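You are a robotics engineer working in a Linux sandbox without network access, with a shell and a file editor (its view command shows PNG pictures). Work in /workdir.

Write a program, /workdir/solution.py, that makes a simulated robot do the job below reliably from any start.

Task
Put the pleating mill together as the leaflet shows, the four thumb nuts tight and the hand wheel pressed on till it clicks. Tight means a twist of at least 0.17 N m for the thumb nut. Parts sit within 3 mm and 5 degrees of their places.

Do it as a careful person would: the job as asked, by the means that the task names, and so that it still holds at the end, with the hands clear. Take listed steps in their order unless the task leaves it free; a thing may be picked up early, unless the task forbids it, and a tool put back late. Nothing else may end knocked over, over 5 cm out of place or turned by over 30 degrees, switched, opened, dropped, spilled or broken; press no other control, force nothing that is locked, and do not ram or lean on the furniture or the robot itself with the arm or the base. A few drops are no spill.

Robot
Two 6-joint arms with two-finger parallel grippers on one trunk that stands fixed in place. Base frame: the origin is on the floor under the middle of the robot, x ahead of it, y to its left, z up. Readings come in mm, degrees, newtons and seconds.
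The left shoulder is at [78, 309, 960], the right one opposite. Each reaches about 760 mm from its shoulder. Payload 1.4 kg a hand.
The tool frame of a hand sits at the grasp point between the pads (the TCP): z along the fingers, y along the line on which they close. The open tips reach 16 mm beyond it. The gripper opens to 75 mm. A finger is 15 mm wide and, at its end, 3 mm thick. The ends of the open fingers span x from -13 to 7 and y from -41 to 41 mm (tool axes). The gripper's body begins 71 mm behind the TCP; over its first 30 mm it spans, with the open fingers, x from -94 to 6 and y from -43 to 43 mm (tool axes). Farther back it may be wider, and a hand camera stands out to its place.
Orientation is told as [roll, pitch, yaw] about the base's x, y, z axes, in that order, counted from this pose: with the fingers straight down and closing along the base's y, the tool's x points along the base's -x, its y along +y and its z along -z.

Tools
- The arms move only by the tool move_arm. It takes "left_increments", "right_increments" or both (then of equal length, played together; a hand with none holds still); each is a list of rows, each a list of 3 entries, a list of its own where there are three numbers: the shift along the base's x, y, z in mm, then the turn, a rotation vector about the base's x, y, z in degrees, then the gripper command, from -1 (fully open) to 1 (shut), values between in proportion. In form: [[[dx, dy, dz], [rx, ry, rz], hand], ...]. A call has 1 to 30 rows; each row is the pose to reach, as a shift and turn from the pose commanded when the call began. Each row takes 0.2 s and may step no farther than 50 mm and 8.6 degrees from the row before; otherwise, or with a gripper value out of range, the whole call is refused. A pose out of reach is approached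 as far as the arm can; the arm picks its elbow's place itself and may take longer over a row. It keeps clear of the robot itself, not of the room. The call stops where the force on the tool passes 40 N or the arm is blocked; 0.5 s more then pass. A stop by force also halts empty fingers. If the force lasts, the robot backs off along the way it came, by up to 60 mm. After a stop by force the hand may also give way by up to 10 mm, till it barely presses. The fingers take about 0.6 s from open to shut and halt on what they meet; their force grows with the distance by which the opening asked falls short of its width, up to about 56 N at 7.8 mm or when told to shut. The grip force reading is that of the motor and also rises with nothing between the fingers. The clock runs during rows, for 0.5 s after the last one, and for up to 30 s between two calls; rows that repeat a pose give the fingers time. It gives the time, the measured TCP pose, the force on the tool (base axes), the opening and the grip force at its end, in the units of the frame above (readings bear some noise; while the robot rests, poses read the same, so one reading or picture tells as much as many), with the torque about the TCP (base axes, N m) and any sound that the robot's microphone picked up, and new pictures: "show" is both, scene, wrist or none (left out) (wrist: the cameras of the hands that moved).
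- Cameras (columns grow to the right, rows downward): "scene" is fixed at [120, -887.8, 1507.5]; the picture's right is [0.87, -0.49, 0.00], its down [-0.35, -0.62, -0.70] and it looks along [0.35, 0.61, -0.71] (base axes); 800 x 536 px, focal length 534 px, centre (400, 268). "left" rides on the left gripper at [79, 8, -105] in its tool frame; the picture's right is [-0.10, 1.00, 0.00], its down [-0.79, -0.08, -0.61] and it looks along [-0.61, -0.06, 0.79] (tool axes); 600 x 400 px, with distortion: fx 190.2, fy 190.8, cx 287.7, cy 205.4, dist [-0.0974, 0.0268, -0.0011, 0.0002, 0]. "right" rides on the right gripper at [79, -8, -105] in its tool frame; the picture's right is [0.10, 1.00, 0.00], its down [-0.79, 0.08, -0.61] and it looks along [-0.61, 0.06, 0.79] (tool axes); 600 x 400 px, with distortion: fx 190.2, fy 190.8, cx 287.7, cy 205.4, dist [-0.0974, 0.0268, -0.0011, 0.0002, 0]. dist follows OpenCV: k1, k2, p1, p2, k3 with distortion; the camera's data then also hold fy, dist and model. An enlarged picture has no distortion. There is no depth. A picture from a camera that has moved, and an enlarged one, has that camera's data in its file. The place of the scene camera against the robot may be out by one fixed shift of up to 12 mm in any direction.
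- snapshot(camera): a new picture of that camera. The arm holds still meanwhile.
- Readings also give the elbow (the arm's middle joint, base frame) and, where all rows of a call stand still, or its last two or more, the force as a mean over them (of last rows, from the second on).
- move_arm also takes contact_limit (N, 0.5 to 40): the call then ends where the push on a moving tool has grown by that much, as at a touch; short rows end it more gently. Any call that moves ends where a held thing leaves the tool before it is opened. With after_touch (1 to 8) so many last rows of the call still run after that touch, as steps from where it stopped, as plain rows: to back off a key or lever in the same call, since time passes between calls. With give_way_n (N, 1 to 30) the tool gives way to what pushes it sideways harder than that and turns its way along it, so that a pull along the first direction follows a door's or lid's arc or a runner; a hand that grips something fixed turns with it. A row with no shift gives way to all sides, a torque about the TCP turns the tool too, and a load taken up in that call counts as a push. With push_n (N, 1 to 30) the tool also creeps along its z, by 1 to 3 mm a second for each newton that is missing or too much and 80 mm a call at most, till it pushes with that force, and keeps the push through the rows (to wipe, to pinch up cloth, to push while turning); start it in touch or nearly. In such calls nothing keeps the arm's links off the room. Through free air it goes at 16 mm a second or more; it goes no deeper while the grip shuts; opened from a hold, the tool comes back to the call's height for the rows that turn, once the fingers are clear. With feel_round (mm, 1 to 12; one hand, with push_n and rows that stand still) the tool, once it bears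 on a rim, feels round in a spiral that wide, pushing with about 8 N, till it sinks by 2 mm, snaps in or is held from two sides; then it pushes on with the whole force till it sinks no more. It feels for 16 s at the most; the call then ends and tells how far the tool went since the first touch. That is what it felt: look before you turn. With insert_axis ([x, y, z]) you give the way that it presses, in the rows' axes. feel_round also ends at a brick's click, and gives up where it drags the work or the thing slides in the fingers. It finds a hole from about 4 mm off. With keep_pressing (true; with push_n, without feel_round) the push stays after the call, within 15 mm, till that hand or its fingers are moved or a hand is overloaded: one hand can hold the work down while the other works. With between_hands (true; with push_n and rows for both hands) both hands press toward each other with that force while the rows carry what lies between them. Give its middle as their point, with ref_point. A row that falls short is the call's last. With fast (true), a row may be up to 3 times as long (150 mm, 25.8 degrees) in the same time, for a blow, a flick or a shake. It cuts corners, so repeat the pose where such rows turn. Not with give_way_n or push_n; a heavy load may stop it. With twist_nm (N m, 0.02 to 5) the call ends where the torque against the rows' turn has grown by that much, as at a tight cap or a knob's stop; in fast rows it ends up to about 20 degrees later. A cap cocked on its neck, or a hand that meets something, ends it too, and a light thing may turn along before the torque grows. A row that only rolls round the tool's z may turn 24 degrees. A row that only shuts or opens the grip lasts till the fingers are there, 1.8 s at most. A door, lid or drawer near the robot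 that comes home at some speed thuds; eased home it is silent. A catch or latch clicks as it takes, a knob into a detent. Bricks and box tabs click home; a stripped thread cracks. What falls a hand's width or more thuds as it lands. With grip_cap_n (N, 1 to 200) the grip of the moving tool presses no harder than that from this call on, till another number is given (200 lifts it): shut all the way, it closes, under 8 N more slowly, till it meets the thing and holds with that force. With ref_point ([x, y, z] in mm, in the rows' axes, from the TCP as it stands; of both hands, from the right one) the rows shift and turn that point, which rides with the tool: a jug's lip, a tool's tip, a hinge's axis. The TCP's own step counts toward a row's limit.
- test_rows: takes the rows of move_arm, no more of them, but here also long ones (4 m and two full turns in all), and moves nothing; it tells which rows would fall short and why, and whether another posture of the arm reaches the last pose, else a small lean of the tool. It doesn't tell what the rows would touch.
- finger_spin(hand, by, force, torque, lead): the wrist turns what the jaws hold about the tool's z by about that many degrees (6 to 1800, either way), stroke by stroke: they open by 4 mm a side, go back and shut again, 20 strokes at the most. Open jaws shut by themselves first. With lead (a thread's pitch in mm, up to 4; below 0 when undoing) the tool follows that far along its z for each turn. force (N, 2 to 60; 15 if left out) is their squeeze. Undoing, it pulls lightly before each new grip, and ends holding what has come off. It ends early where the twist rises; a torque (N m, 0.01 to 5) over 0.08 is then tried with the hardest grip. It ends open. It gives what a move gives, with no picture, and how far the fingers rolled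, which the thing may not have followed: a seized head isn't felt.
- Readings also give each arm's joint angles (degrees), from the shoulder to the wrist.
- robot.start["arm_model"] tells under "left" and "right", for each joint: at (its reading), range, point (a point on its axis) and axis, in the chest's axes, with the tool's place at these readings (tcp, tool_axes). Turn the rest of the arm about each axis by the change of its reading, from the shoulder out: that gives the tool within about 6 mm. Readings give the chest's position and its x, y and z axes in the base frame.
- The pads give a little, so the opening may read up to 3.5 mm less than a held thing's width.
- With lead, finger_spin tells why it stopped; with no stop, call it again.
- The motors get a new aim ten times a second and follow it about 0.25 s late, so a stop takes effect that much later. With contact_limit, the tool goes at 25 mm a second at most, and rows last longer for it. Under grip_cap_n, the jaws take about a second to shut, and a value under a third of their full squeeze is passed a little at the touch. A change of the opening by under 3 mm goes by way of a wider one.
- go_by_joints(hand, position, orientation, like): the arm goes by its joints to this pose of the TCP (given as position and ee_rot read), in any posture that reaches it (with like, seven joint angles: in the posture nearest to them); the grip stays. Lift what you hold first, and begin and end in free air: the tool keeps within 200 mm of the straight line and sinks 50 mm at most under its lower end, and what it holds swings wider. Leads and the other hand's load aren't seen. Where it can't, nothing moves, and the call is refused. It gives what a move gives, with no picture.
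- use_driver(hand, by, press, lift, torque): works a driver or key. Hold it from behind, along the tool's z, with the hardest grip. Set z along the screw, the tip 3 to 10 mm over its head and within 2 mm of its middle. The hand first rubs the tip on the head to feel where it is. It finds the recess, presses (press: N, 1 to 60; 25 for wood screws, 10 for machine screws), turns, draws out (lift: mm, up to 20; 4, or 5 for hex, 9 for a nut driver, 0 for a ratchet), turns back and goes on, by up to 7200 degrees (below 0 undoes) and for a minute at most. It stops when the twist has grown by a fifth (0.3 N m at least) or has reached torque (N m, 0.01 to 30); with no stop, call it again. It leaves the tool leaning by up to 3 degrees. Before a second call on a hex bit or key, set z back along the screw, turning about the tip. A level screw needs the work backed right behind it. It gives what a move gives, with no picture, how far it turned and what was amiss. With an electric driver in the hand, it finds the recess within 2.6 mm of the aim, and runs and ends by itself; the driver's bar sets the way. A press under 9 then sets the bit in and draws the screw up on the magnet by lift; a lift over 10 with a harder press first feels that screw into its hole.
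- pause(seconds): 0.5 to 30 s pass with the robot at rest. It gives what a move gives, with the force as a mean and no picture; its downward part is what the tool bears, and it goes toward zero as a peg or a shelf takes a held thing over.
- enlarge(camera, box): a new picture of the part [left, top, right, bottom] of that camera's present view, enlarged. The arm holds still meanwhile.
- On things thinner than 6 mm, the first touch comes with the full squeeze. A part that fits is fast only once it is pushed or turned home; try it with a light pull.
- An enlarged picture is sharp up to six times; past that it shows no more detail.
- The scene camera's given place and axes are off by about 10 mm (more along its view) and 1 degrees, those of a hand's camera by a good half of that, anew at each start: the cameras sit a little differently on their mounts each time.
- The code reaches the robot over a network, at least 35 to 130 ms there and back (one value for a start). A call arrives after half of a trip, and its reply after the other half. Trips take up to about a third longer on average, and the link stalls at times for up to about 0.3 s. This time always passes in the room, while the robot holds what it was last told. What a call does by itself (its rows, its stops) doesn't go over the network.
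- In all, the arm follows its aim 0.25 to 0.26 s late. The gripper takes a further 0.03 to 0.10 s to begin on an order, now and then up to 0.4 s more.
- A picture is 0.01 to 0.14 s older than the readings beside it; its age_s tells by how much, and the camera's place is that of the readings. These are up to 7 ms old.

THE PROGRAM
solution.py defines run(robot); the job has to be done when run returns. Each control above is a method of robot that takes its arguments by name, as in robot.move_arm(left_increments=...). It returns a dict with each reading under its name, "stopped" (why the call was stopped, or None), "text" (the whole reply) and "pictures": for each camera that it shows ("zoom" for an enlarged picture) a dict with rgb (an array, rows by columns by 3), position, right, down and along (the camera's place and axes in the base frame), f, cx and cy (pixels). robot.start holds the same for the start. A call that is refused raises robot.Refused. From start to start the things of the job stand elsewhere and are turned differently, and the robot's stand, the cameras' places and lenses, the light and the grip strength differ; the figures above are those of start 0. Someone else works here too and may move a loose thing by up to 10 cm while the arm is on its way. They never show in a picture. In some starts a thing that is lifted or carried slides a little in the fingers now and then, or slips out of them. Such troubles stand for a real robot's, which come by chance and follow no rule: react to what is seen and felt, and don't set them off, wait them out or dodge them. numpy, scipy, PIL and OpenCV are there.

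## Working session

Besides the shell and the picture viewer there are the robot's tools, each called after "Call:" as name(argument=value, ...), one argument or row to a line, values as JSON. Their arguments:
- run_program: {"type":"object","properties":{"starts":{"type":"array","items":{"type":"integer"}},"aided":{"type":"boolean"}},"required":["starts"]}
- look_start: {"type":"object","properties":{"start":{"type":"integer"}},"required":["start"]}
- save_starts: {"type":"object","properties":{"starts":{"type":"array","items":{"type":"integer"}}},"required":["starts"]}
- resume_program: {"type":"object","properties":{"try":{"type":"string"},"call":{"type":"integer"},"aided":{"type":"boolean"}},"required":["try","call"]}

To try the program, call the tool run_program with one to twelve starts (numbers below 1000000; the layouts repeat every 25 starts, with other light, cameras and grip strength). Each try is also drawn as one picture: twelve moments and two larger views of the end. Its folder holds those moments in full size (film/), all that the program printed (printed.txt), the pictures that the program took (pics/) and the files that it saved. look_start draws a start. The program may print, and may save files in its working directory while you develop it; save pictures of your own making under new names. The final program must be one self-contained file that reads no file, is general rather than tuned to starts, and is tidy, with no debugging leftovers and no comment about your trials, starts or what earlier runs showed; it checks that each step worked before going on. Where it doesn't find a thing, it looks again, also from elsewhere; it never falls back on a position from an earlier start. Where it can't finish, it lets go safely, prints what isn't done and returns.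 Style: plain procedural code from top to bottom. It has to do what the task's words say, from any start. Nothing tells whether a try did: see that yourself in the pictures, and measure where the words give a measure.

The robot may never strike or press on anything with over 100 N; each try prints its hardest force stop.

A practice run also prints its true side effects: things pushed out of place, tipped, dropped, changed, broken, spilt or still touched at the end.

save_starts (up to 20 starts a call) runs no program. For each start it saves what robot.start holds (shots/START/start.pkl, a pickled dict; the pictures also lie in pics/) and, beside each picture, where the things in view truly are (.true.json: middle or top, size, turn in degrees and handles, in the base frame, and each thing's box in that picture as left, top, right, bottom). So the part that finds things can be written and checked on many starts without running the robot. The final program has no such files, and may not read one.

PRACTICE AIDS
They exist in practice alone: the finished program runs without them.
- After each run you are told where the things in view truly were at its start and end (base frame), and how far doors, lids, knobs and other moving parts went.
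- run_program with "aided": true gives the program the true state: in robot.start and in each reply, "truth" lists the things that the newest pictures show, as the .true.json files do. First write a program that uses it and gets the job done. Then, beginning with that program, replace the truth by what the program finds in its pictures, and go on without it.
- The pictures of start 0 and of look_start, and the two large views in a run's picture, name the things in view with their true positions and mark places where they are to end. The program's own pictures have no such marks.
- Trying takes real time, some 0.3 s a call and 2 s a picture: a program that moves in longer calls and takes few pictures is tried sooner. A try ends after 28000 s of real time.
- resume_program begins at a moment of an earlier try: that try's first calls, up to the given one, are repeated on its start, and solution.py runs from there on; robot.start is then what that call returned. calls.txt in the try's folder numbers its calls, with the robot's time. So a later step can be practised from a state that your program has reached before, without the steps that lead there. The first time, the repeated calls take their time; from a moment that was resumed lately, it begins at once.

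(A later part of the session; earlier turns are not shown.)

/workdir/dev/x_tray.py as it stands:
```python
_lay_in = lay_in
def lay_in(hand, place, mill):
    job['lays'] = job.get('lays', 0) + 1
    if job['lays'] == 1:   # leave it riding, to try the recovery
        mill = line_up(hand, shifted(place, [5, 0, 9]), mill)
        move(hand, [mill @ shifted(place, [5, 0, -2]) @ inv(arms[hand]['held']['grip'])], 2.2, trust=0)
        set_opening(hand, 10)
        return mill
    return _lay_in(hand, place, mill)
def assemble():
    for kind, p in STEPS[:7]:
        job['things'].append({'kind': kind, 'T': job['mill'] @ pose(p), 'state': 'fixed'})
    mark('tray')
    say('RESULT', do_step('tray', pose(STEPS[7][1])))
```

```bash
cd /workdir; for s in 50 61 75 86; do echo == $s; sed -n '/MARK tray/,$p' runs/032_start$s/say.txt | grep -v ' down \| mill \| held 0\|opened\|candidate\|lifted' | cut -c1-150 | head -46; done
```

```text
== 50
 138 c77 v40 MARK tray
 138 c77 v40 PLAN tray right True 17.56 2.60 [23.7  -5.47 32.04] [(array([ 498.42, -484.45,  751.88]), 20, 48), (array([ 609.48, -187.71,  780.62]), 3
 158 c81 v41 recheck tray [-0.68  0.98 -0.99  0.09 -0.1  -0.04] 0.42 [0.5  1.   0.84]
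 161 c83 v42 recheck tray [ 0.07  0.93 -0.29  0.17 -0.11 -0.06] 0.34 [0.43 0.93 0.79]
 165 c85 v42 at grasp [-0.85  0.74 -0.72  0.06  0.27 -0.05] [-5.7, 1.8, 0.2]
 166 c86 v42 shut 1.90 56.00
 168 c88 v43 held 4 [-0.57 -0.42  0.57 -0.77  0.85 -0.24] 0.52
 181 c95 v47 line up [-2.69  2.39 -1.27  0.37  0.36 -0.04] 3.12
 191 c103 v49 SITS tray [ 4.9  -0.7   3.18  0.54  3.65  4.17] 0.33 200
 207 c112 v49 again [ -5.98   4.15 -16.48  -3.02  -1.48   0.63] 0.00
 208 c115 v51 held 4 [-1.64  0.49 -4.79  0.54  0.68 -0.18] 0.15
 208 c115 v51 held 4 [-1.64  0.49 -4.79  0.54  0.68 -0.18] 0.15
 208 c115 v51 held 10 [  1.65   0.51 -12.43  -0.33 -37.75  -0.04] 0.18
 208 c115 v51 ASIDE
 211 c117 v52 held 4 [ 5.18  0.59 -5.13  0.55 -2.72 -0.35] 0.16
 211 c117 v52 held 4 [ 5.18  0.59 -5.13  0.55 -2.72 -0.35] 0.16
 211 c117 v52 held 10 [  8.56   0.17 -14.76   0.18 -37.57   0.24] 0.13
 224 c121 v52 forget tray [ 473.7  -470.55  703.39]
 266 c140 v59 confirm tray [ 610.92 -183.96  752.32] (0, 0, -1) -81.59 0.40 [0.63 0.38 1.  ]
 266 c140 v59 RESULT False
== 61
 142 c75 v38 MARK tray
 142 c75 v38 PLAN tray right True 16.48 2.60 [23.7   0.53 32.04] [(array([ 498.54, -246.84,  750.98]), 20, 42), (array([ 617.71, -130.91,  773.17]), 2
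 164 c79 v39 recheck tray [ 2.27  0.16 -0.56 -0.13  0.07 -0.26] 0.53 [0.67 1.   0.79]
 167 c81 v40 recheck tray [-0.11 -2.63 -0.31 -0.22  0.22 -0.35] 0.37 [0.54 0.94 0.68]
 173 c84 v40 at grasp [ 0.07  0.81 -1.13  0.16 -0.02  0.05] [0.0, 0.2, 1.5]
 174 c85 v40 shut 1.60 53.10
 176 c87 v41 held 4 [-0.71 -0.17  0.43 -0.51  0.31 -0.2 ] 0.56
 191 c95 v45 line up [-3.08  0.78  0.6  -0.18  0.06 -0.11] 3.29
 204 c104 v47 SITS tray [ 7.97 -1.47  5.35  0.03  0.56 -1.06] 0.64 180
 211 c108 v47 again [-0.97 -4.56 -2.27  0.52 -0.04  0.  ] 1.80
 212 c110 v48 drift 2.71
 214 c113 v50 held 4 [-2.64  0.22 -2.43  1.06 -0.1  -0.51] 0.58
 217 c116 v52 line up [-0.2   2.96 -3.81  0.27  0.52  0.  ] 3.03
 232 c123 v54 lay 1.50 [4.35 0.23 0.74] [2.0, 0.5, 0.9]
 235 c126 v56 lay 2.50 [0.29 0.11 3.54] [4.5, 0.0, 2.1]
 239 c129 v58 lay 3.50 [-1.16  0.03  4.68] [0.7, -1.0, 1.4]
 242 c132 v60 held 4 [ 0.38 -0.55 -0.4  -0.9   0.37  1.07] 0.48
 242 c132 v60 lay 5 [-1.84 -0.06  5.36] [5.2, -0.8, 0.9]
 246 c134 v61 peek [33.01 -2.78  9.22]
 248 c136 v62 peek [-0.44 -3.06 -8.41]
 254 c142 v64 SITS tray [ 2.02 -3.28  5.68 -5.38 -5.17  0.45] 0.67 149
 266 c148 v64 again [-0.84 -5.92 -4.38  0.65 -0.8  -0.21] 0.00
 267 c151 v66 held 4 [-2.18  0.28  1.18  0.31  0.83 -0.16] 0.13
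 267 c151 v66 held 4 [-2.18  0.28  1.18  0.31  0.83 -0.16] 0.13
 267 c151 v66 held 10 [-15.5    0.22   0.76   0.21  31.35  -0.01] 0.18
 267 c151 v66 ASIDE
 271 c153 v67 held 4 [-3.45  0.13  2.6   0.09  0.46 -0.46] 0.15
 271 c153 v67 held 4 [-3.45  0.13  2.6   0.09  0.46 -0.46] 0.15
 271 c153 v67 held 10 [-16.08   0.26   0.25   0.21  34.27  -0.1 ] 0.16
 285 c157 v67 forget tray [ 495.92 -449.17  725.57]
 292 c164 v70 confirm tray [ 629.91 -113.36  719.96] (0, 0, 1) -0.22 0.33 [0.6  0.09 0.26]
 292 c164 v70 PLAN tray right False 31.14 2.60 [ 23.7  -14.48  28.07] [(array([ 650.33, -127.07,  747.72]), 36, 16), (array([ 467.08, -451.88,  748.07
 332 c167 v71 recheck tray [-12.15   0.74   2.83  -0.01   0.     0.9 ] 0.27 [0.27 0.85 1.  ]
 342 c172 v72 recheck tray [-5.59 -7.73  0.3   0.04 -0.01 -5.82] 0.16 [0.22 0.51 0.87]
 342 c172 v72 forget tray [ 617.76 -112.57  722.79]
 348 c176 v74 confirm tray [ 615.18 -129.62  720.12] (0, 0, 1) -4.34 0.20 [0.62 0.2  1.  ]
 359 c180 v76 confirm tray [ 601.11 -131.25  731.33] (0, 0, 1) 179.64 0.57 [0.54 0.45 1.  ]
 359 c180 v76 PLAN tray right False 28.69 2.60 [23.7  -7.51 21.13] [(array([ 622.12, -137.77,  752.47]), 28, 11), (array([ 465.28, -458.61,  741.13]),
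 393 c189 v78 at grasp [-4.48 -2.81 -2.7   0.05 -0.94 -0.09] [-1.4, -0.9, 0.6]
 394 c190 v78 shut 15.10 53.20
 398 c192 v78 PLAN tray right True 20.37 2.60 [23.7   9.52 28.07] [(array([ 638.57, -125.4 ,  765.29]), 33, 9), (array([ 609.78, -121.88,  777.02]), 4
 408 c195 v79 recheck tray [ 7.72 -5.54 -1.66  0.2   0.14  8.27] 0.16 [0.2  0.65 0.82]
 408 c195 v79 forget tray [ 615.21 -117.33  736.49]
 560 c247 v94 confirm tray [553.77 306.11 747.47] (0, 1, 0) 131.48 0.04 [0.05 0.81 0.63]
 560 c248 v95 confirm tray [367.22 300.47 741.32] (0, 0, -1) 139.83 0.16 [0.29 1.   0.56]
 560 c248 v95 RESULT False
== 75
 129 c75 v41 MARK tray
 129 c75 v41 PLAN tray right True 16.95 2.60 [23.7   0.53 32.04] [(array([ 497.91, -489.68,  751.61]), 20, 47), (array([ 619.71, -181.53,  773.17]), 2
 152 c78 v42 recheck tray [-11.99  -7.2   -0.09   0.02   0.     8.53] 0.00 [0.02 1.   0.  ]
 152 c78 v42 forget tray [ 521.01 -494.61  719.52]
 159 c82 v44 confirm tray [ 536.13 -568.63  719.68] (0, 0, 1) 166.36 0.62 [0.63 1.   1.  ]
 159 c82 v44 PLAN tray right True 19.04 2.60 [23.7   9.52 28.07] [(array([ 510.92, -572.33,  747.81]), 32, 14), (array([ 611.81, -172.48,  777.02]), 4
 176 c85 v45 recheck tray [-0.26  2.66  0.37  0.19  0.06  0.21] 0.33 [0.57 1.   0.58]
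 179 c87 v46 recheck tray [ 0.12  1.71 -0.88  0.16 -0.08 -0.29] 0.20 [0.38 0.97 0.52]
 179 c87 v46 forget tray [ 535.75 -571.28  720.05]
 186 c91 v48 confirm tray [ 534.93 -569.86  719.79] (0, 0, 1) 166.26 0.55 [0.49 1.   1.  ]
 186 c91 v48 PLAN tray right True 18.91 2.60 [23.7   9.52 28.07] [(array([ 509.71, -573.46,  747.92]), 32, 15), (array([ 611.81, -172.48,  777.02]), 4
 203 c94 v49 recheck tray [-1.53  0.37 -0.18  0.19 -0.02  0.24] 0.32 [0.59 1.   0.55]
 206 c96 v50 recheck tray [ 1.09  2.16 -0.47  0.23 -0.04 -0.42] 0.23 [0.42 0.98 0.54]
 206 c96 v50 forget tray [ 536.32 -570.58  719.61]
 213 c100 v52 confirm tray [ 534.74 -569.97  719.88] (0, 0, 1) 166.28 0.56 [0.47 1.   0.99]
 213 c100 v52 PLAN tray right True 18.86 2.60 [23.7   9.52 28.07] [(array([ 509.52, -573.58,  748.01]), 32, 15), (array([ 611.81, -172.48,  777.02]), 
 232 c103 v53 recheck tray [-1.44 -0.1  -0.18  0.23 -0.03  0.29] 0.32 [0.57 1.   0.56]
 235 c105 v54 recheck tray [-0.13  4.34 -1.13  0.11 -0.11 -0.52] 0.18 [0.32 0.97 0.55]
 235 c105 v54 forget tray [ 536.17 -570.22  719.71]
 241 c109 v56 confirm tray [ 534.65 -569.86  719.75] (0, 0, 1) 166.25 0.55 [0.46 1.   0.99]
 241 c109 v56 PLAN tray right True 18.89 2.60 [23.7   9.52 28.07] [(array([ 509.45, -573.46,  747.89]), 32, 15), (array([ 611.81, -172.48,  777.02]), 
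 259 c112 v57 recheck tray [-1.65  0.   -0.08  0.2  -0.01  0.38] 0.32 [0.59 1.   0.54]
 262 c114 v58 recheck tray [ 0.39  3.71 -0.55  0.04 -0.03 -0.4 ] 0.21 [0.38 0.97 0.54]
 262 c114 v58 forget tray [ 536.25 -570.26  719.66]
 269 c118 v60 confirm tray [ 534.67 -569.93  719.9 ] (0, 0, 1) 166.23 0.57 [0.48 1.   0.99]
 269 c118 v60 PLAN tray right True 18.88 2.60 [23.7   9.52 28.07] [(array([ 509.46, -573.52,  748.03]), 32, 15), (array([ 611.81, -172.48,  777.02]), 
 285 c121 v61 recheck tray [-1.61 -0.56  0.02  0.17  0.    0.54] 0.31 [0.56 1.   0.54]
 288 c123 v62 recheck tray [ 0.56  3.07 -0.37  0.2  -0.05 -0.68] 0.21 [0.4  0.97 0.53]
 288 c123 v62 forget tray [ 536.37 -569.77  719.91]
 294 c127 v64 confirm tray [ 534.7  -569.81  719.7 ] (0, 0, 1) 166.26 0.56 [0.48 1.   1.  ]
 294 c127 v64 PLAN tray right True 18.88 2.60 [23.7   9.52 28.07] [(array([ 509.49, -573.41,  747.84]), 32, 15), (array([ 611.81, -172.48,  777.02]), 
 324 c130 v65 recheck tray [-1.39  0.38  0.03  0.19 -0.02  0.38] 0.31 [0.58 1.   0.53]
 327 c132 v66 recheck tray [ 0.22  2.26 -0.23  0.23 -0.04 -0.47] 0.22 [0.42 0.97 0.53]
 327 c132 v66 forget tray [ 535.96 -570.51  719.72]
 333 c136 v68 confirm tray [ 534.81 -569.23  719.81] (0, 0, 1) 166.28 0.57 [0.47 1.   1.  ]
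 333 c136 v68 PLAN tray right True 18.87 2.60 [23.7   9.52 28.07] [(array([ 509.61, -572.85,  747.95]), 32, 15), (array([ 611.81, -172.48,  777.02]), 
 348 c139 v69 recheck tray [-1.57  0.53 -0.09  0.21 -0.    0.35] 0.33 [0.59 1.   0.56]
 351 c141 v70 recheck tray [ 0.49  2.68 -0.27  0.16  0.01 -0.48] 0.21 [0.41 0.97 0.53]
 351 c141 v70 forget tray [ 536.21 -570.11  719.71]
 357 c145 v72 confirm tray [ 535.17 -569.38  719.9 ] (0, 0, 1) 166.23 0.56 [0.48 1.   0.99]
 357 c145 v72 PLAN tray right True 18.93 2.60 [23.7   9.52 28.07] [(array([ 509.96, -572.98,  748.03]), 32, 15), (array([ 611.81, -172.48,  777.02]), 
 372 c148 v73 recheck tray [-0.91  1.01 -0.37  0.1   0.03  0.32] 0.30 [0.52 1.   0.59]
 375 c150 v74 recheck tray [ 0.19  3.02 -0.34  0.01  0.   -0.32] 0.20 [0.38 0.97 0.53]
 375 c150 v74 forget tray [ 535.81 -570.58  719.54]
 382 c154 v76 confirm tray [ 535.16 -569.29  719.92] (0, 0, 1) 166.23 0.57 [0.47 1.   0.99]
 382 c154 v76 PLAN tray right True 18.93 2.60 [23.7   9.52 28.07] [(array([ 509.95, -572.88,  748.05]), 32, 15), (array([ 611.81, -172.48,  777.02]), 
== 86
 134 c75 v38 MARK tray
 134 c75 v38 PLAN tray right True 16.42 2.60 [23.7  -0.51 31.62] [(array([ 498.09, -246.12,  750.62]), 24, 38), (array([ 611.21, -132.03,  778.56]), 3
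 157 c79 v39 recheck tray [ 2.23 -0.3  -0.27 -0.17  0.02 -0.15] 0.53 [0.58 0.96 0.91]
 160 c81 v40 recheck tray [ 0.14 -1.57 -0.31 -0.22 -0.07 -0.06] 0.41 [0.44 0.87 0.94]
 166 c84 v40 at grasp [-0.43  0.22 -0.6  -0.31 -0.23  0.23] [-0.3, -0.2, 3.3]
 167 c85 v40 shut 1.90 53.30
 169 c87 v41 held 4 [-0.66  0.04  0.56 -0.5   0.08 -0.29] 0.50
 182 c94 v45 line up [-2.91  1.94  0.6  -0.25  0.44  0.31] 3.57
 196 c104 v47 SITS tray [-0.2  -0.17  0.13  0.16 -0.49  0.21] 0.59 153
 196 c104 v47 RESULT True
```

```bash
cd /workdir; ls; wc -l src/*.py dev/x_tray.py
```

```text
build.py
dev
ls_truth.py
pics
runs
shots
solution.py
src
start0
    84 src/a_math.py
   219 src/b_arms.py
    72 src/c_shapes.py
   179 src/d_vision.py
   190 src/e_parts.py
   197 src/f_calibration.py
   192 src/g_finding.py
   423 src/h_planning.py
   456 src/i_handling.py
   134 src/j_fastening.py
   126 src/z_run.py
    14 dev/x_tray.py
  2286 total
```

```bash
cd /workdir; cat src/i_handling.py
```

```text
# ---------------------------------------------------------------- picking up and putting down

WEIGHTS = {'steel roller': 3.0, 'brass roller': 3.3, 'cheek': 1.4, 'pressure bar': 1.0, 'top plate': 1.0, 'feed block': 0.7}
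UP = np.array([0, 0, 1.0])
AIMS = [(0, 0), (0.8, 0), (-0.7, 0), (0.4, 0.8), (0.4, -0.8), (1.5, 0), (-1.4, 0), (0, 1.5), (0, -1.5)]


def miss_of(hand, T, out=UP):
    """How far the tool, or the underside of what it holds, is aside of the line along out on which it would be with the tool at T."""
    held, points = arms[hand]['held'], np.zeros((1, 3))
    if held is not None:
        corners = SHAPES[held['kind']]['corners']
        points = apply(held['grip'], corners * [0.7, 0.7, 0])
    return norm(np.cross(apply(tool_pose(hand), points) - apply(T, points), out)).max()


def come_down(hand, T, tolerance, out=UP):
    """Comes to T from above and always from the same side, so that friction and play act alike each time.

    The joints stick and slip, so it tries till the readings are near enough."""
    above = shifted(raised(hand, T, 7), out * [7, 7, 0])
    above = chain(hand, joints_for(hand, above)[0] + np.array([0.55, 0, 0, 0, 0.5, 0.5]) * out[2])[0]
    for attempt in range(6):
        path = straight(aimed_pose(hand), above) + [between(above, T, share) for share in [0, *eased(3, 2)]]
        stopped, along = follow(hand, path, trust=1 / (attempt + 1.3)), (tool_pose(hand) - T)[:3, 3] @ out
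        say('  down', (tool_pose(hand) - T)[:3, 3], miss_of(hand, T, out))  # dev
        if stopped or miss_of(hand, T, out) < tolerance * (1 + 0.15 * attempt) and abs(along) < max(1.8 + 0.3 * attempt, tolerance / 2):
            break
    arms[hand]['told'] = None
    return stopped


def sink(hand, height, pace, **options):
    """Goes straight down from there till the tool is at this height."""
    T = aimed_pose(hand)
    return move(hand, [shifted(T, [0, 0, height - T[2, 3]])], pace, trust=0, **options)


def let_arm_rest(hand):
    if room_to_move(hand, tool_pose(hand)) < 45:
        wait(0.7)


def forget(thing):
    say('forget', thing['kind'], thing['T'][:3, 3])  # dev
    job['last seen'] = thing['T'][:3, 3]
    job['things'] = [other for other in job['things'] if other is not thing]


def recheck(view, thing, reach):
    """Brings a loose part's pose up to date, or forgets the part if it is gone. Gives how far it lay from where it was expected."""
    others, before = solids(others_than(thing)), thing['T']
    if share_in_sight(view, SHAPES[thing['kind']], before, others) < 0.5:
        return 0
    T, score = search_near(view, thing['kind'], before, others, reach)
    say('recheck', thing['kind'], offset(before, T), score, np.array(job['why']))  # dev
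    if score < 0.23:
        forget(thing)
        return np.inf
    thing['T'] = T
    return norm(corners_of(thing) - apply(before, SHAPES[thing['kind']]['corners'])).max()


def is_clear(hand, T, opening, things, floor=TABLE):
    return room_to_move(hand, T) > -3 and headroom(T, hand_points(hand, opening), height_maps(things), floor=floor)[0, 0] > -1


def way_out(T):
    """The steepest direction along the pads."""
    return unit(np.array([0, 0, 1]) - T[2, 1] * T[:3, 1])


def is_holding(hand):
    return arms[hand]['held'] is not None and -5 < opening_of(hand) - arms[hand]['held']['width'] < 4


def held_solid(hand):
    held = arms[hand]['held']
    return SHAPES[held['kind']], tool_pose(hand) @ held['grip']


def held_pose(view, held, reach):
    """How the part sits between the pads, sought within reach of where it was, and the share of its edges seen there."""
    shape, tool, others = SHAPES[held['kind']], view['tool'], solids(others_than())
    T, R = tool @ held['grip'], np.kron(np.eye(2), held['grip'][:3, :3])
    swivel = 0.0 if held['kind'] == 'hand wheel' and reach < 5 else 1.0
    spread = [reach, 0.4, reach, 1, 0.2 + 1.3 * reach * swivel, 1] if reach else [0.7, 0.2, 0.7, 0.3, 0.1 + swivel, 0.3]
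    if reach:
        poses = [tool @ pose([0, 0, 6], ry(angle)) @ pose([0, 0, -6]) @ held['grip'] for angle in span(0.37 * reach ** 2 * swivel, 3)]
        T, _ = best_match(view, shape, poses, grid(span(reach, 1.0), [0], span(reach, 1.0)) @ tool[:3, :3].T, others, slack=3)
    T, share, _ = fit_shape([view], shape, T, R.T @ np.diag(1 / np.square(spread)) @ R, others, (7, 6, 5, 4, 3, 2.5, 2, 2), tool @ held['grip'])
    say('held', reach, offset(inv(held['grip']), inv(T) @ tool), share)  # dev
    return inv(tool) @ T, share


def fit_held(hand, view):
    """Brings the held part's place in the hand up to date; it is sought farther off if it fits worse than before. Tells whether it was seen."""
    held = arms[hand]['held']
    grip, share = held_pose(view, held, 0 if held['share'] else 4)
    for reach in (4, 10):
        if share < max(0.8 * held['share'], 0.3):
            other, better = held_pose(view, held, reach)
            grip, share = (other, better) if better > share + 0.06 else (grip, share)
    if share > 0.2:
        held.update(grip=grip, share=max(share, 0.9 * held['share']))
    return share > 0.2


def look_at_held(hand):
    shape, T = held_solid(hand)
    return look_at(hand, arms[hand]['held']['kind'], T, 8)


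def pick(plan):
    """Takes up the part as planned. Gives False where things are not as expected, so that it is planned anew."""
    hand, thing, opening = plan['hand'], plan['thing'], plan['openings'][0]
    relative = inv(thing['T']) @ plan['tools'][0]
    if travel(hand, raised(hand, plan['tools'][0], 50), opening):
        return False
    let_arm_rest(hand)
    view = look_at(hand, thing['kind'], thing['T'], 40)
    if recheck(view, thing, 12) > 14:
        return False
    for other in others_than(thing):
        if other['state'] == 'loose' and norm(other['T'][:2, 3] - thing['T'][:2, 3]) < 70:
            recheck(view, other, 12)
    T = thing['T'] @ relative
    if not is_clear(hand, T, opening, others_than(thing), min(TABLE, corners_of(thing)[:, 2].min())):
        return False
    near = shifted(T, 10 * way_out(T))
    above = inv(thing['T']) @ raised(hand, near, max(corners_of(thing)[:, 2].max() + 19 - near[2, 3], 1))
    near = inv(thing['T']) @ near
    if come_down(hand, thing['T'] @ above, 9) or recheck(look_at(hand, thing['kind'], thing['T']), thing, 4) > 6:
        return False
    if miss_of(hand, thing['T'] @ above) > 0.9 and come_down(hand, thing['T'] @ above, 0.9):
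        return False
    T = thing['T'] @ relative
    stopped = move(hand, [thing['T'] @ near, T], 6)
    say('at grasp', offset(T, tool_pose(hand)), job['reply'][hand + '_force'])  # dev
    if not stopped:
        set_opening(hand, plan['width'] - 11)
        grip = inv(plan['grasp']) if plan.get('askew') else inv(tool_pose(hand)) @ T @ inv(plan['grasp'])
        grip = pose(grip[:3, 3] * [1, 0, 1] + inv(plan['grasp'])[:3, 3] * [0, 1, 0], plan['grasp'][:3, :3].T)
        arms[hand]['held'] = thing
        thing.update(state='held', grip=grip, planned=grip, width=plan['width'], share=0)
        say('shut', opening_of(hand), job['reply'][hand + '_grasp_force'])  # dev
    if stopped or not is_holding(hand):
        let_go(hand, opening, 'loose')
        return False
    T, weight = tool_pose(hand), np.array([0, 0, -WEIGHTS.get(thing['kind'], 0.0)])
    follow(hand, [T] + straight(T, raised(hand, T, 28), 9), load=(weight, apply(grip, SHAPES[thing['kind']]['corners'].mean(0))))
    say('lifted', (tool_pose(hand) - T)[:3, 3])  # dev
    return is_holding(hand) and fit_held(hand, look_at_held(hand))


def let_go(hand, opening, state):
    """Opens the fingers and takes them up and away."""
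    thing, T = arms[hand]['held'], tool_pose(hand)
    if thing is not None:
        thing.update(T=T @ thing['grip'], state=state)
    arms[hand]['held'] = None
    follow(hand, [T] * 3, [arms[hand]['opening'], opening, opening], load=NO_LOAD)
    say('opened', (tool_pose(hand) - T)[:3, 3])  # dev
    T = shifted(T, 12 * way_out(T))
    move(hand, [T, raised(hand, T, 25)], step=12)


def put_down(hand, T, opening):
    """Sets the held part down on the table in the pose T."""
    held = arms[hand]['held']
    if travel(hand, raised(hand, T @ inv(held['grip']), 30)) or not is_holding(hand) or not fit_held(hand, look_at_held(hand)):
        return
    goal = T @ inv(held['grip'])
    goal = shifted(goal, [0, 0, np.clip(-headroom(goal, hand_points(hand, opening), height_maps([]), floor=TABLE)[0, 0], 0, 8)])
    if room_to_move(hand, goal) < -3:
        return
    come_down(hand, shifted(goal, [0, 0, 6]), 9)
    sink(hand, goal[2, 3], 2.5)
    say('put', offset(goal, tool_pose(hand)))  # dev
    let_go(hand, opening, 'loose')
    held.update(T=pose([*held['T'][:2, 3], T[2, 3]], T[:3, :3]), relays=held.get('relays', 0) + 1, shunned=[])


def set_aside(hand):
    """Frees the hand after something went amiss: what it still holds goes onto the table, and what it has lost is forgotten."""
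    held = arms[hand]['held']
    wait(1.0)
    if is_holding(hand) and fit_held(hand, look_at_held(hand)):
        grasp = inv(held['grip'])[None], np.array([held['width']]), np.zeros(1)
        sites = [table_site(held, {hand}, up) for up in [UPRIGHT] + FALLEN.get(held['kind'], [])]
        for site in [dict(pick_site(held), shunned=[])] * (held['kind'] in ON_RACK) + sites:
            plan = best_grasp(hand, grasp, [dict(site, poses=[shifted(T, [0, 0, 8]) for T in site['poses']])])
            if plan:
                put_down(hand, site['poses'][plan['choices'][0]], plan['openings'][0])
                break
    if arms[hand]['held'] is None:
        return
    if is_holding(hand):
        x, y = free_places(held, {hand})[0]
        T = pose([x, y, TABLE], tool_turn(bearing(hand, [x, y]), 20))
        travel(hand, shifted(T, [0, 0, 2 - headroom(T, load_points(hand), height_maps([]))[0, 0]]))
    else:
        arms[hand]['load'] = NO_LOAD
    let_go(hand, min(held['width'] + 14, FULL_OPENING), 'loose')
    forget(held)


def rake(kind):
    """Draws a part that cannot be gripped where it lies toward an arm. Tells whether there was a way to do so."""
    plan = cheapest(plan for thing in things_of(kind, 'loose') for hand in HANDS for plan in rake_plans(hand, thing))
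    if plan is None:
        return False
    hand, thing, (start, end) = plan['hand'], plan['thing'], plan['tools']
    say('RAKE', kind, hand, plan['shift'], start[:3, 3], tilt_of(start))  # dev
    before, above = thing['T'], raised(hand, start, corners_of(thing)[:, 2].max() - TABLE + 10)
    if not travel(hand, shifted(above, plan['shift']), 30):
        wait(0.7)
        if recheck(look_at(hand, kind, before, 30), thing, 12) < 14:
            start, end, above = (shifted(T, (thing['T'] - before)[:3, 3]) for T in (start, end, above))
            move(hand, [above], opening=0)
            come_down(hand, start, 2.5)
            move(hand, [end, shifted(end, 6 * unit(-plan['shift']))], 4)
            move(hand, [raised(hand, tool_pose(hand), 40)], 12)
            thing['T'] = shifted(thing['T'], plan['shift'])
            forget(thing)
    return True


# ---------------------------------------------------------------- putting parts into the mill

def mill_parts():
    return [(SHAPES[thing['kind']], thing['seat']) for thing in job['things'] if thing['state'] == 'placed']


def fit_mill(views, mill, others):
    """The mill's pose as it appears in these views, of which the last shows all of it, and how well it fits."""
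    whole = joined([(SHAPES['base'], np.eye(4))] + mill_parts())
    for reach, step, slack in ((4, 1.0, 2), (12, 1.5, 3)):
        T, _ = best_match(views[-1], whole, [mill], grid(span(reach, step), span(reach, step), span(reach / 2, 2)), others, slack)
        T, share, _ = fit_shape(views[-1:], whole, T, [3, 3, 3, 0.6, 0.6, 0.6], others, (6, 5, 4, 3, 2, 2))
        if share > 0.35:
            break
    before = T  # dev
    others = others + [(shape, T @ seat) for shape, seat in mill_parts()]
    T, fine, count = fit_shape(views, SHAPES['base'], T, [0.5, 0.5, 0.5, 0.2, 0.2, 0.2], others, (4, 3, 2.5, 2, 2))
    say('mill', offset(mill, T), share, offset(before, T)[:3], fine, count)  # dev
    return T if share > 0.25 else mill


def look_at_mill(hand, mill):
    return look(hand, apply(mill, SHAPES['base']['corners']), 0)


def sight(hand, mill):
    """Looks at the held part and the mill together; gives the mill's pose as it appears from here, or None if the part is not seen."""
    shape, T = held_solid(hand)
    corners = apply(T, shape['corners'])
    views = [look(hand, np.vstack([corners, corners - [0, 0, 15]]), 10), look_at_mill(hand, mill)]
    return fit_mill(views, mill, [held_solid(hand)]) if fit_held(hand, views[0]) else None


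def approach(hand, place):
    """Carries the held part to this place in the mill's frame; gives the mill's pose as it appears there, or None."""
    if travel(hand, job['mill'] @ place @ inv(arms[hand]['held']['grip'])) or not is_holding(hand):
        return None
    let_arm_rest(hand)
    return sight(hand, job['mill'])


def place_for(hand, place, leeway=0):
    """This place in the mill's frame, raised within the leeway if the part has slid so that the hand would not fit there; or None."""
    held = arms[hand]['held']
    shift, angle = distance(inv(held['grip']), inv(held['planned']))
    for height in np.arange(0, max(leeway, 1), 1.5) if shift > 1.5 or angle > 3 else ():
        if is_clear(hand, job['mill'] @ shifted(place, [0, 0, height]) @ inv(held['grip']), held['opening'], others_than()):
            return shifted(place, [0, 0, height])
    return place if shift < 4 and angle < 5 else None


def line_up(hand, place, mill, out=UP):
    """Brings the held part to this place in the mill's frame, by sight; gives the mill's pose as it appears there, or None."""
    held = arms[hand]['held']
    for _ in range(3):
        if come_down(hand, mill @ place @ inv(held['grip']), 9, out) or not is_holding(hand):
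            return None
        mill = sight(hand, mill)
        if mill is None:
            return None
        goal = mill @ place @ inv(held['grip'])
        say('line up', offset(mill @ place, tool_pose(hand) @ held['grip']), miss_of(hand, goal, out))  # dev
        if miss_of(hand, goal, out) < 4:
            break
    if miss_of(hand, goal, out) > 0.9:
        come_down(hand, goal, 0.8, out)
    return mill


def lower(hand, seat, height, pace):
    """Lowers the held part to this height over its seat, unless something holds it up; gives the height that it has come to."""
    grip, start = arms[hand]['held']['grip'], aimed_pose(hand)[2, 3]
    level = (seat @ inv(grip))[2, 3]
    for z in np.linspace(start, level + height, int(abs(start - level - height) / 36) + 2)[1:]:
        stopped = sink(hand, z, pace)
        say('lower', z - level, offset(seat, tool_pose(hand) @ grip), job['reply'][hand + '_force'])  # dev
        if stopped or tool_pose(hand)[2, 3] > z + 9:
            break
    return tool_pose(hand)[2, 3] - level


def rock_down(hand, seat, height, push, aside):
    """Rocks the held part and rubs it round a little while it is pushed down; gives the height that it has come to."""
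    grip, (weight, point), T = arms[hand]['held']['grip'], arms[hand]['load'], tool_pose(hand)
    part, path = T @ grip, []
    for angle, z in zip(range(0, 1080, 60), np.minimum(np.arange(18) / 8, 1) * (seat[2, 3] + height - part[2, 3])):
        swing = min(angle / 240, 1, (1020 - angle) / 180)
        path.append(pose(part[:3, 3] + rz(0.65 * angle) @ [aside * swing, 0, z], turn(rz(angle) @ [2.5 * swing, 0, 0]) @ part[:3, :3]) @ inv(grip))
    follow(hand, path, load=(weight + [0, 0, push], point))
    follow(hand, [tool_pose(hand)] * 2, load=(weight, point))
    say('rocked', push, offset(seat, tool_pose(hand) @ grip))  # dev
    return (tool_pose(hand) @ grip)[2, 3] - seat[2, 3]


def thread_on(hand, planned, mill):
    """Lowers the held part onto its posts or pins or into its slots, till they guide it. Gives the mill's pose as it appears, or None."""
    held = arms[hand]['held']
    for x, y in AIMS:
        place = place_for(hand, planned, ENTRIES[held['kind']][2] - 2 - (planned - held['seat'])[2, 3])
        if place is None:
            return None
        entry, guided = np.array(ENTRIES[held['kind']])[::2] - (place - held['seat'])[2, 3]
        mill = line_up(hand, shifted(place, [x, y, max(entry, 0) + 3]), mill)
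        if mill is None:
            return None
        reached = lower(hand, mill @ place, max(entry - 9, -1.5), 2.2)
        if reached > max(entry - 3.5, guided, 4):
            reached = rock_down(hand, mill @ place, entry - 7, 0, 4.5)
        if reached < entry - 3.5 and entry > 7.5:
            reached = lower(hand, mill @ place, -1.5, 6)
        if max(4, guided) < reached < entry - 3.5:
            reached = rock_down(hand, mill @ place, max(reached - 20, -1.5), 2, 2)
            reached = lower(hand, mill @ place, -1.5, 6)
        if reached < max(4, guided):
            seen = sight(hand, mill)
            miss = offset((mill if seen is None else seen) @ place, tool_pose(hand) @ held['grip'])
            say('IN', held['kind'], miss, seen is not None, (place - held['seat'])[2, 3])  # dev
            if seen is not None and norm(miss[:2]) < 3.5 and miss[2] < max(4, guided) + 2 and norm(miss[3:]) < 8:
                held['place'] = place
                return seen
        if reached < entry - 3.5:
            move(hand, [shifted(tool_pose(hand), [0, 0, max(entry, 0) + 3 - reached])], 6)
    return None


def lay_in(hand, place, mill):
    """Sets the tray's front edge down in the pocket, shakes it in between the side walls and draws it to the front wall.

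    Gives the mill's pose as it appears, or None."""
    held = arms[hand]['held']
    mill = None if place_for(hand, place) is None else line_up(hand, shifted(place, [4, 0, 9]), mill)
    if mill is None:
        return None
    move(hand, [mill @ shifted(place, p) @ inv(held['grip']) for p in ([4, 0, -3], [4, 4, -4], [4, -4, -4], [3, 3, -4])], 2.2, trust=0)
    edge = apply(held['grip'], [-25, 0, 0])
    for pull in (1.5, 2.5, 3.5, 5):
        path = [mill @ shifted(place, [0, y, -3]) @ inv(held['grip']) for y in (0, -2, -4, -4, 0, 4, 4, 2, 0, 0)]
        follow(hand, path, trust=0, load=(pull * mill[:3, 0], edge))
        seen = sight(hand, mill)
        mill = mill if seen is None else seen
        miss = apply(inv(mill) @ tool_pose(hand), edge) - apply(place, [-25, 0, 0])
        say('lay', pull, miss, job['reply'][hand + '_force'])  # dev
        if miss[0] < 1.6 and miss[2] < 2.5:
            break
    set_opening(hand, held['opening'] + 2)
    peek(hand, mill)  # dev
    move(hand, [shifted(path[-1], mill[:3, :3] @ p) for p in ([4, 0, 2], [5, 0, 14])], 2.2, trust=0)
    peek(hand, mill)  # dev
    follow(hand, [tool_pose(hand)], load=NO_LOAD)
    return mill


def place_in_mill(hand, thing, mill):
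    """Looks how a part that was let go lies against its seat; gives the mill's pose, the offset and how well the picture bears that out."""
    kind, shape, seat = thing['kind'], SHAPES[thing['kind']], thing['seat']
    wait(0.5)
    views = [look_at(hand, kind, mill @ seat), look_at_mill(hand, mill)]
    mill = fit_mill(views, mill, [(shape, mill @ seat)])
    others = [(SHAPES['base'], mill)] + [(other, mill @ place) for other, place in mill_parts()]
    out = np.array([0, -1, 0]) if kind == 'hand wheel' else UP
    poses, moves, spread = [mill @ seat], np.outer(np.arange(-2, ENTRIES[kind][0] + 3, 0.7), out), [*0.3 + 2.7 * np.abs(out), 0.5, 0.5, 0.3]
    if kind == 'tray':
        poses = [nudged(mill @ seat, [0, 0, 2.5 * bool(a or b), a, b, c]) for a, b, c in grid(*[[-5, 0, 5]] * 3)]
        moves, spread = grid(span(13, 1.5) + 7.5, span(9, 1.5), [0]), [4, 4, 2, 3, 3, 4]
    T, _ = best_match(views[0], shape, poses, moves @ mill[:3, :3].T, others, 3)
    T, share, count = fit_shape(views[:1], shape, T, spread, others, (6, 5, 4, 3, 2, 2))
    say('SITS', kind, offset(mill @ seat, T), share, count)  # dev
    return mill, offset(mill @ seat, T), share


def grip_again(hand, thing, T):
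    """Closes the hand on a part that it has just let go, with the tool at T."""
    set_opening(hand, min(thing['width'] + 15, FULL_OPENING) if thing['kind'] == 'tray' else thing['opening'])
    come_down(hand, shifted(T, 14 * way_out(T)), 1.5)
    move(hand, [T], 6)
    set_opening(hand, thing['width'] - 11)
    arms[hand]['held'] = thing
    say('again', offset(T, tool_pose(hand)), opening_of(hand))  # dev


def seat_tray(hand, place):
    """Lays the held tray into its pocket; if it comes to ride on the pocket's wall, it is taken up and laid again."""
    held = arms[hand]['held']
    mill = approach(hand, shifted(place, [4, 0, 15]))
    for attempt in range(4):
        mill = None if mill is None else lay_in(hand, place, mill)
        if mill is None:
            return False
        let_go(hand, arms[hand]['opening'], 'loose')
        mill, miss, share = place_in_mill(hand, held, mill)
        if share < 0.2 or norm(miss[:2]) < 2.8 and miss[2] < 1.7 and norm(miss[3:]) < 3.5:
            return count_as_placed(held, share)
        lies, laid = (mill @ T @ inv(held['planned']) for T in (nudged(held['seat'], miss), place))
        grip_again(hand, held, shifted(laid, apply(lies, [0, 0, 12]) - apply(laid, [0, 0, 12])))
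        held.update(state='held', grip=held['planned'], share=0)
        move(hand, [shifted(tool_pose(hand), [0, 0, 12])], 4)
        mill = sight(hand, mill) if is_holding(hand) else None
    return False


def insert(hand, place):
    """Threads the held part on, lets it go and sees that it sits; if it sticks, it is rocked down."""
    held = arms[hand]['held']
    kind, seat = held['kind'], held['seat']
    mill = approach(hand, shifted(place, [0, 0, max(seat[2, 3] + ENTRIES[kind][0] - place[2, 3], 0) + 10]))
    mill = None if mill is None else thread_on(hand, place, mill)
    if mill is None:
        return False
    for attempt in range(3):
        let_go(hand, held['opening'], 'held')
        mill, miss, share = place_in_mill(hand, held, mill)
        if share < 0.2 or attempt == 2 or miss[2] < max(5.5 if 'roller' in kind else 2.2, (held['place'] - seat)[2, 3]):
            break
        grip_again(hand, held, mill @ shifted(seat, [0, 0, miss[2]]) @ inv(held['grip']))
        rock_down(hand, mill @ held['place'], -3, 2, 2)
    return count_as_placed(held, share)


def count_as_placed(thing, share):
    """Takes the part as placed, unless too little of it was seen in its seat and it is found on the table instead."""
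    thing.update(T=job['mill'] @ thing['seat'], state='placed')
    if share < 0.2:
        forget(thing)
        survey(True, job.pop('last seen'))
        if thing['kind'] not in missing_kinds():
            return False
        job['things'].append(thing)
    return True
```

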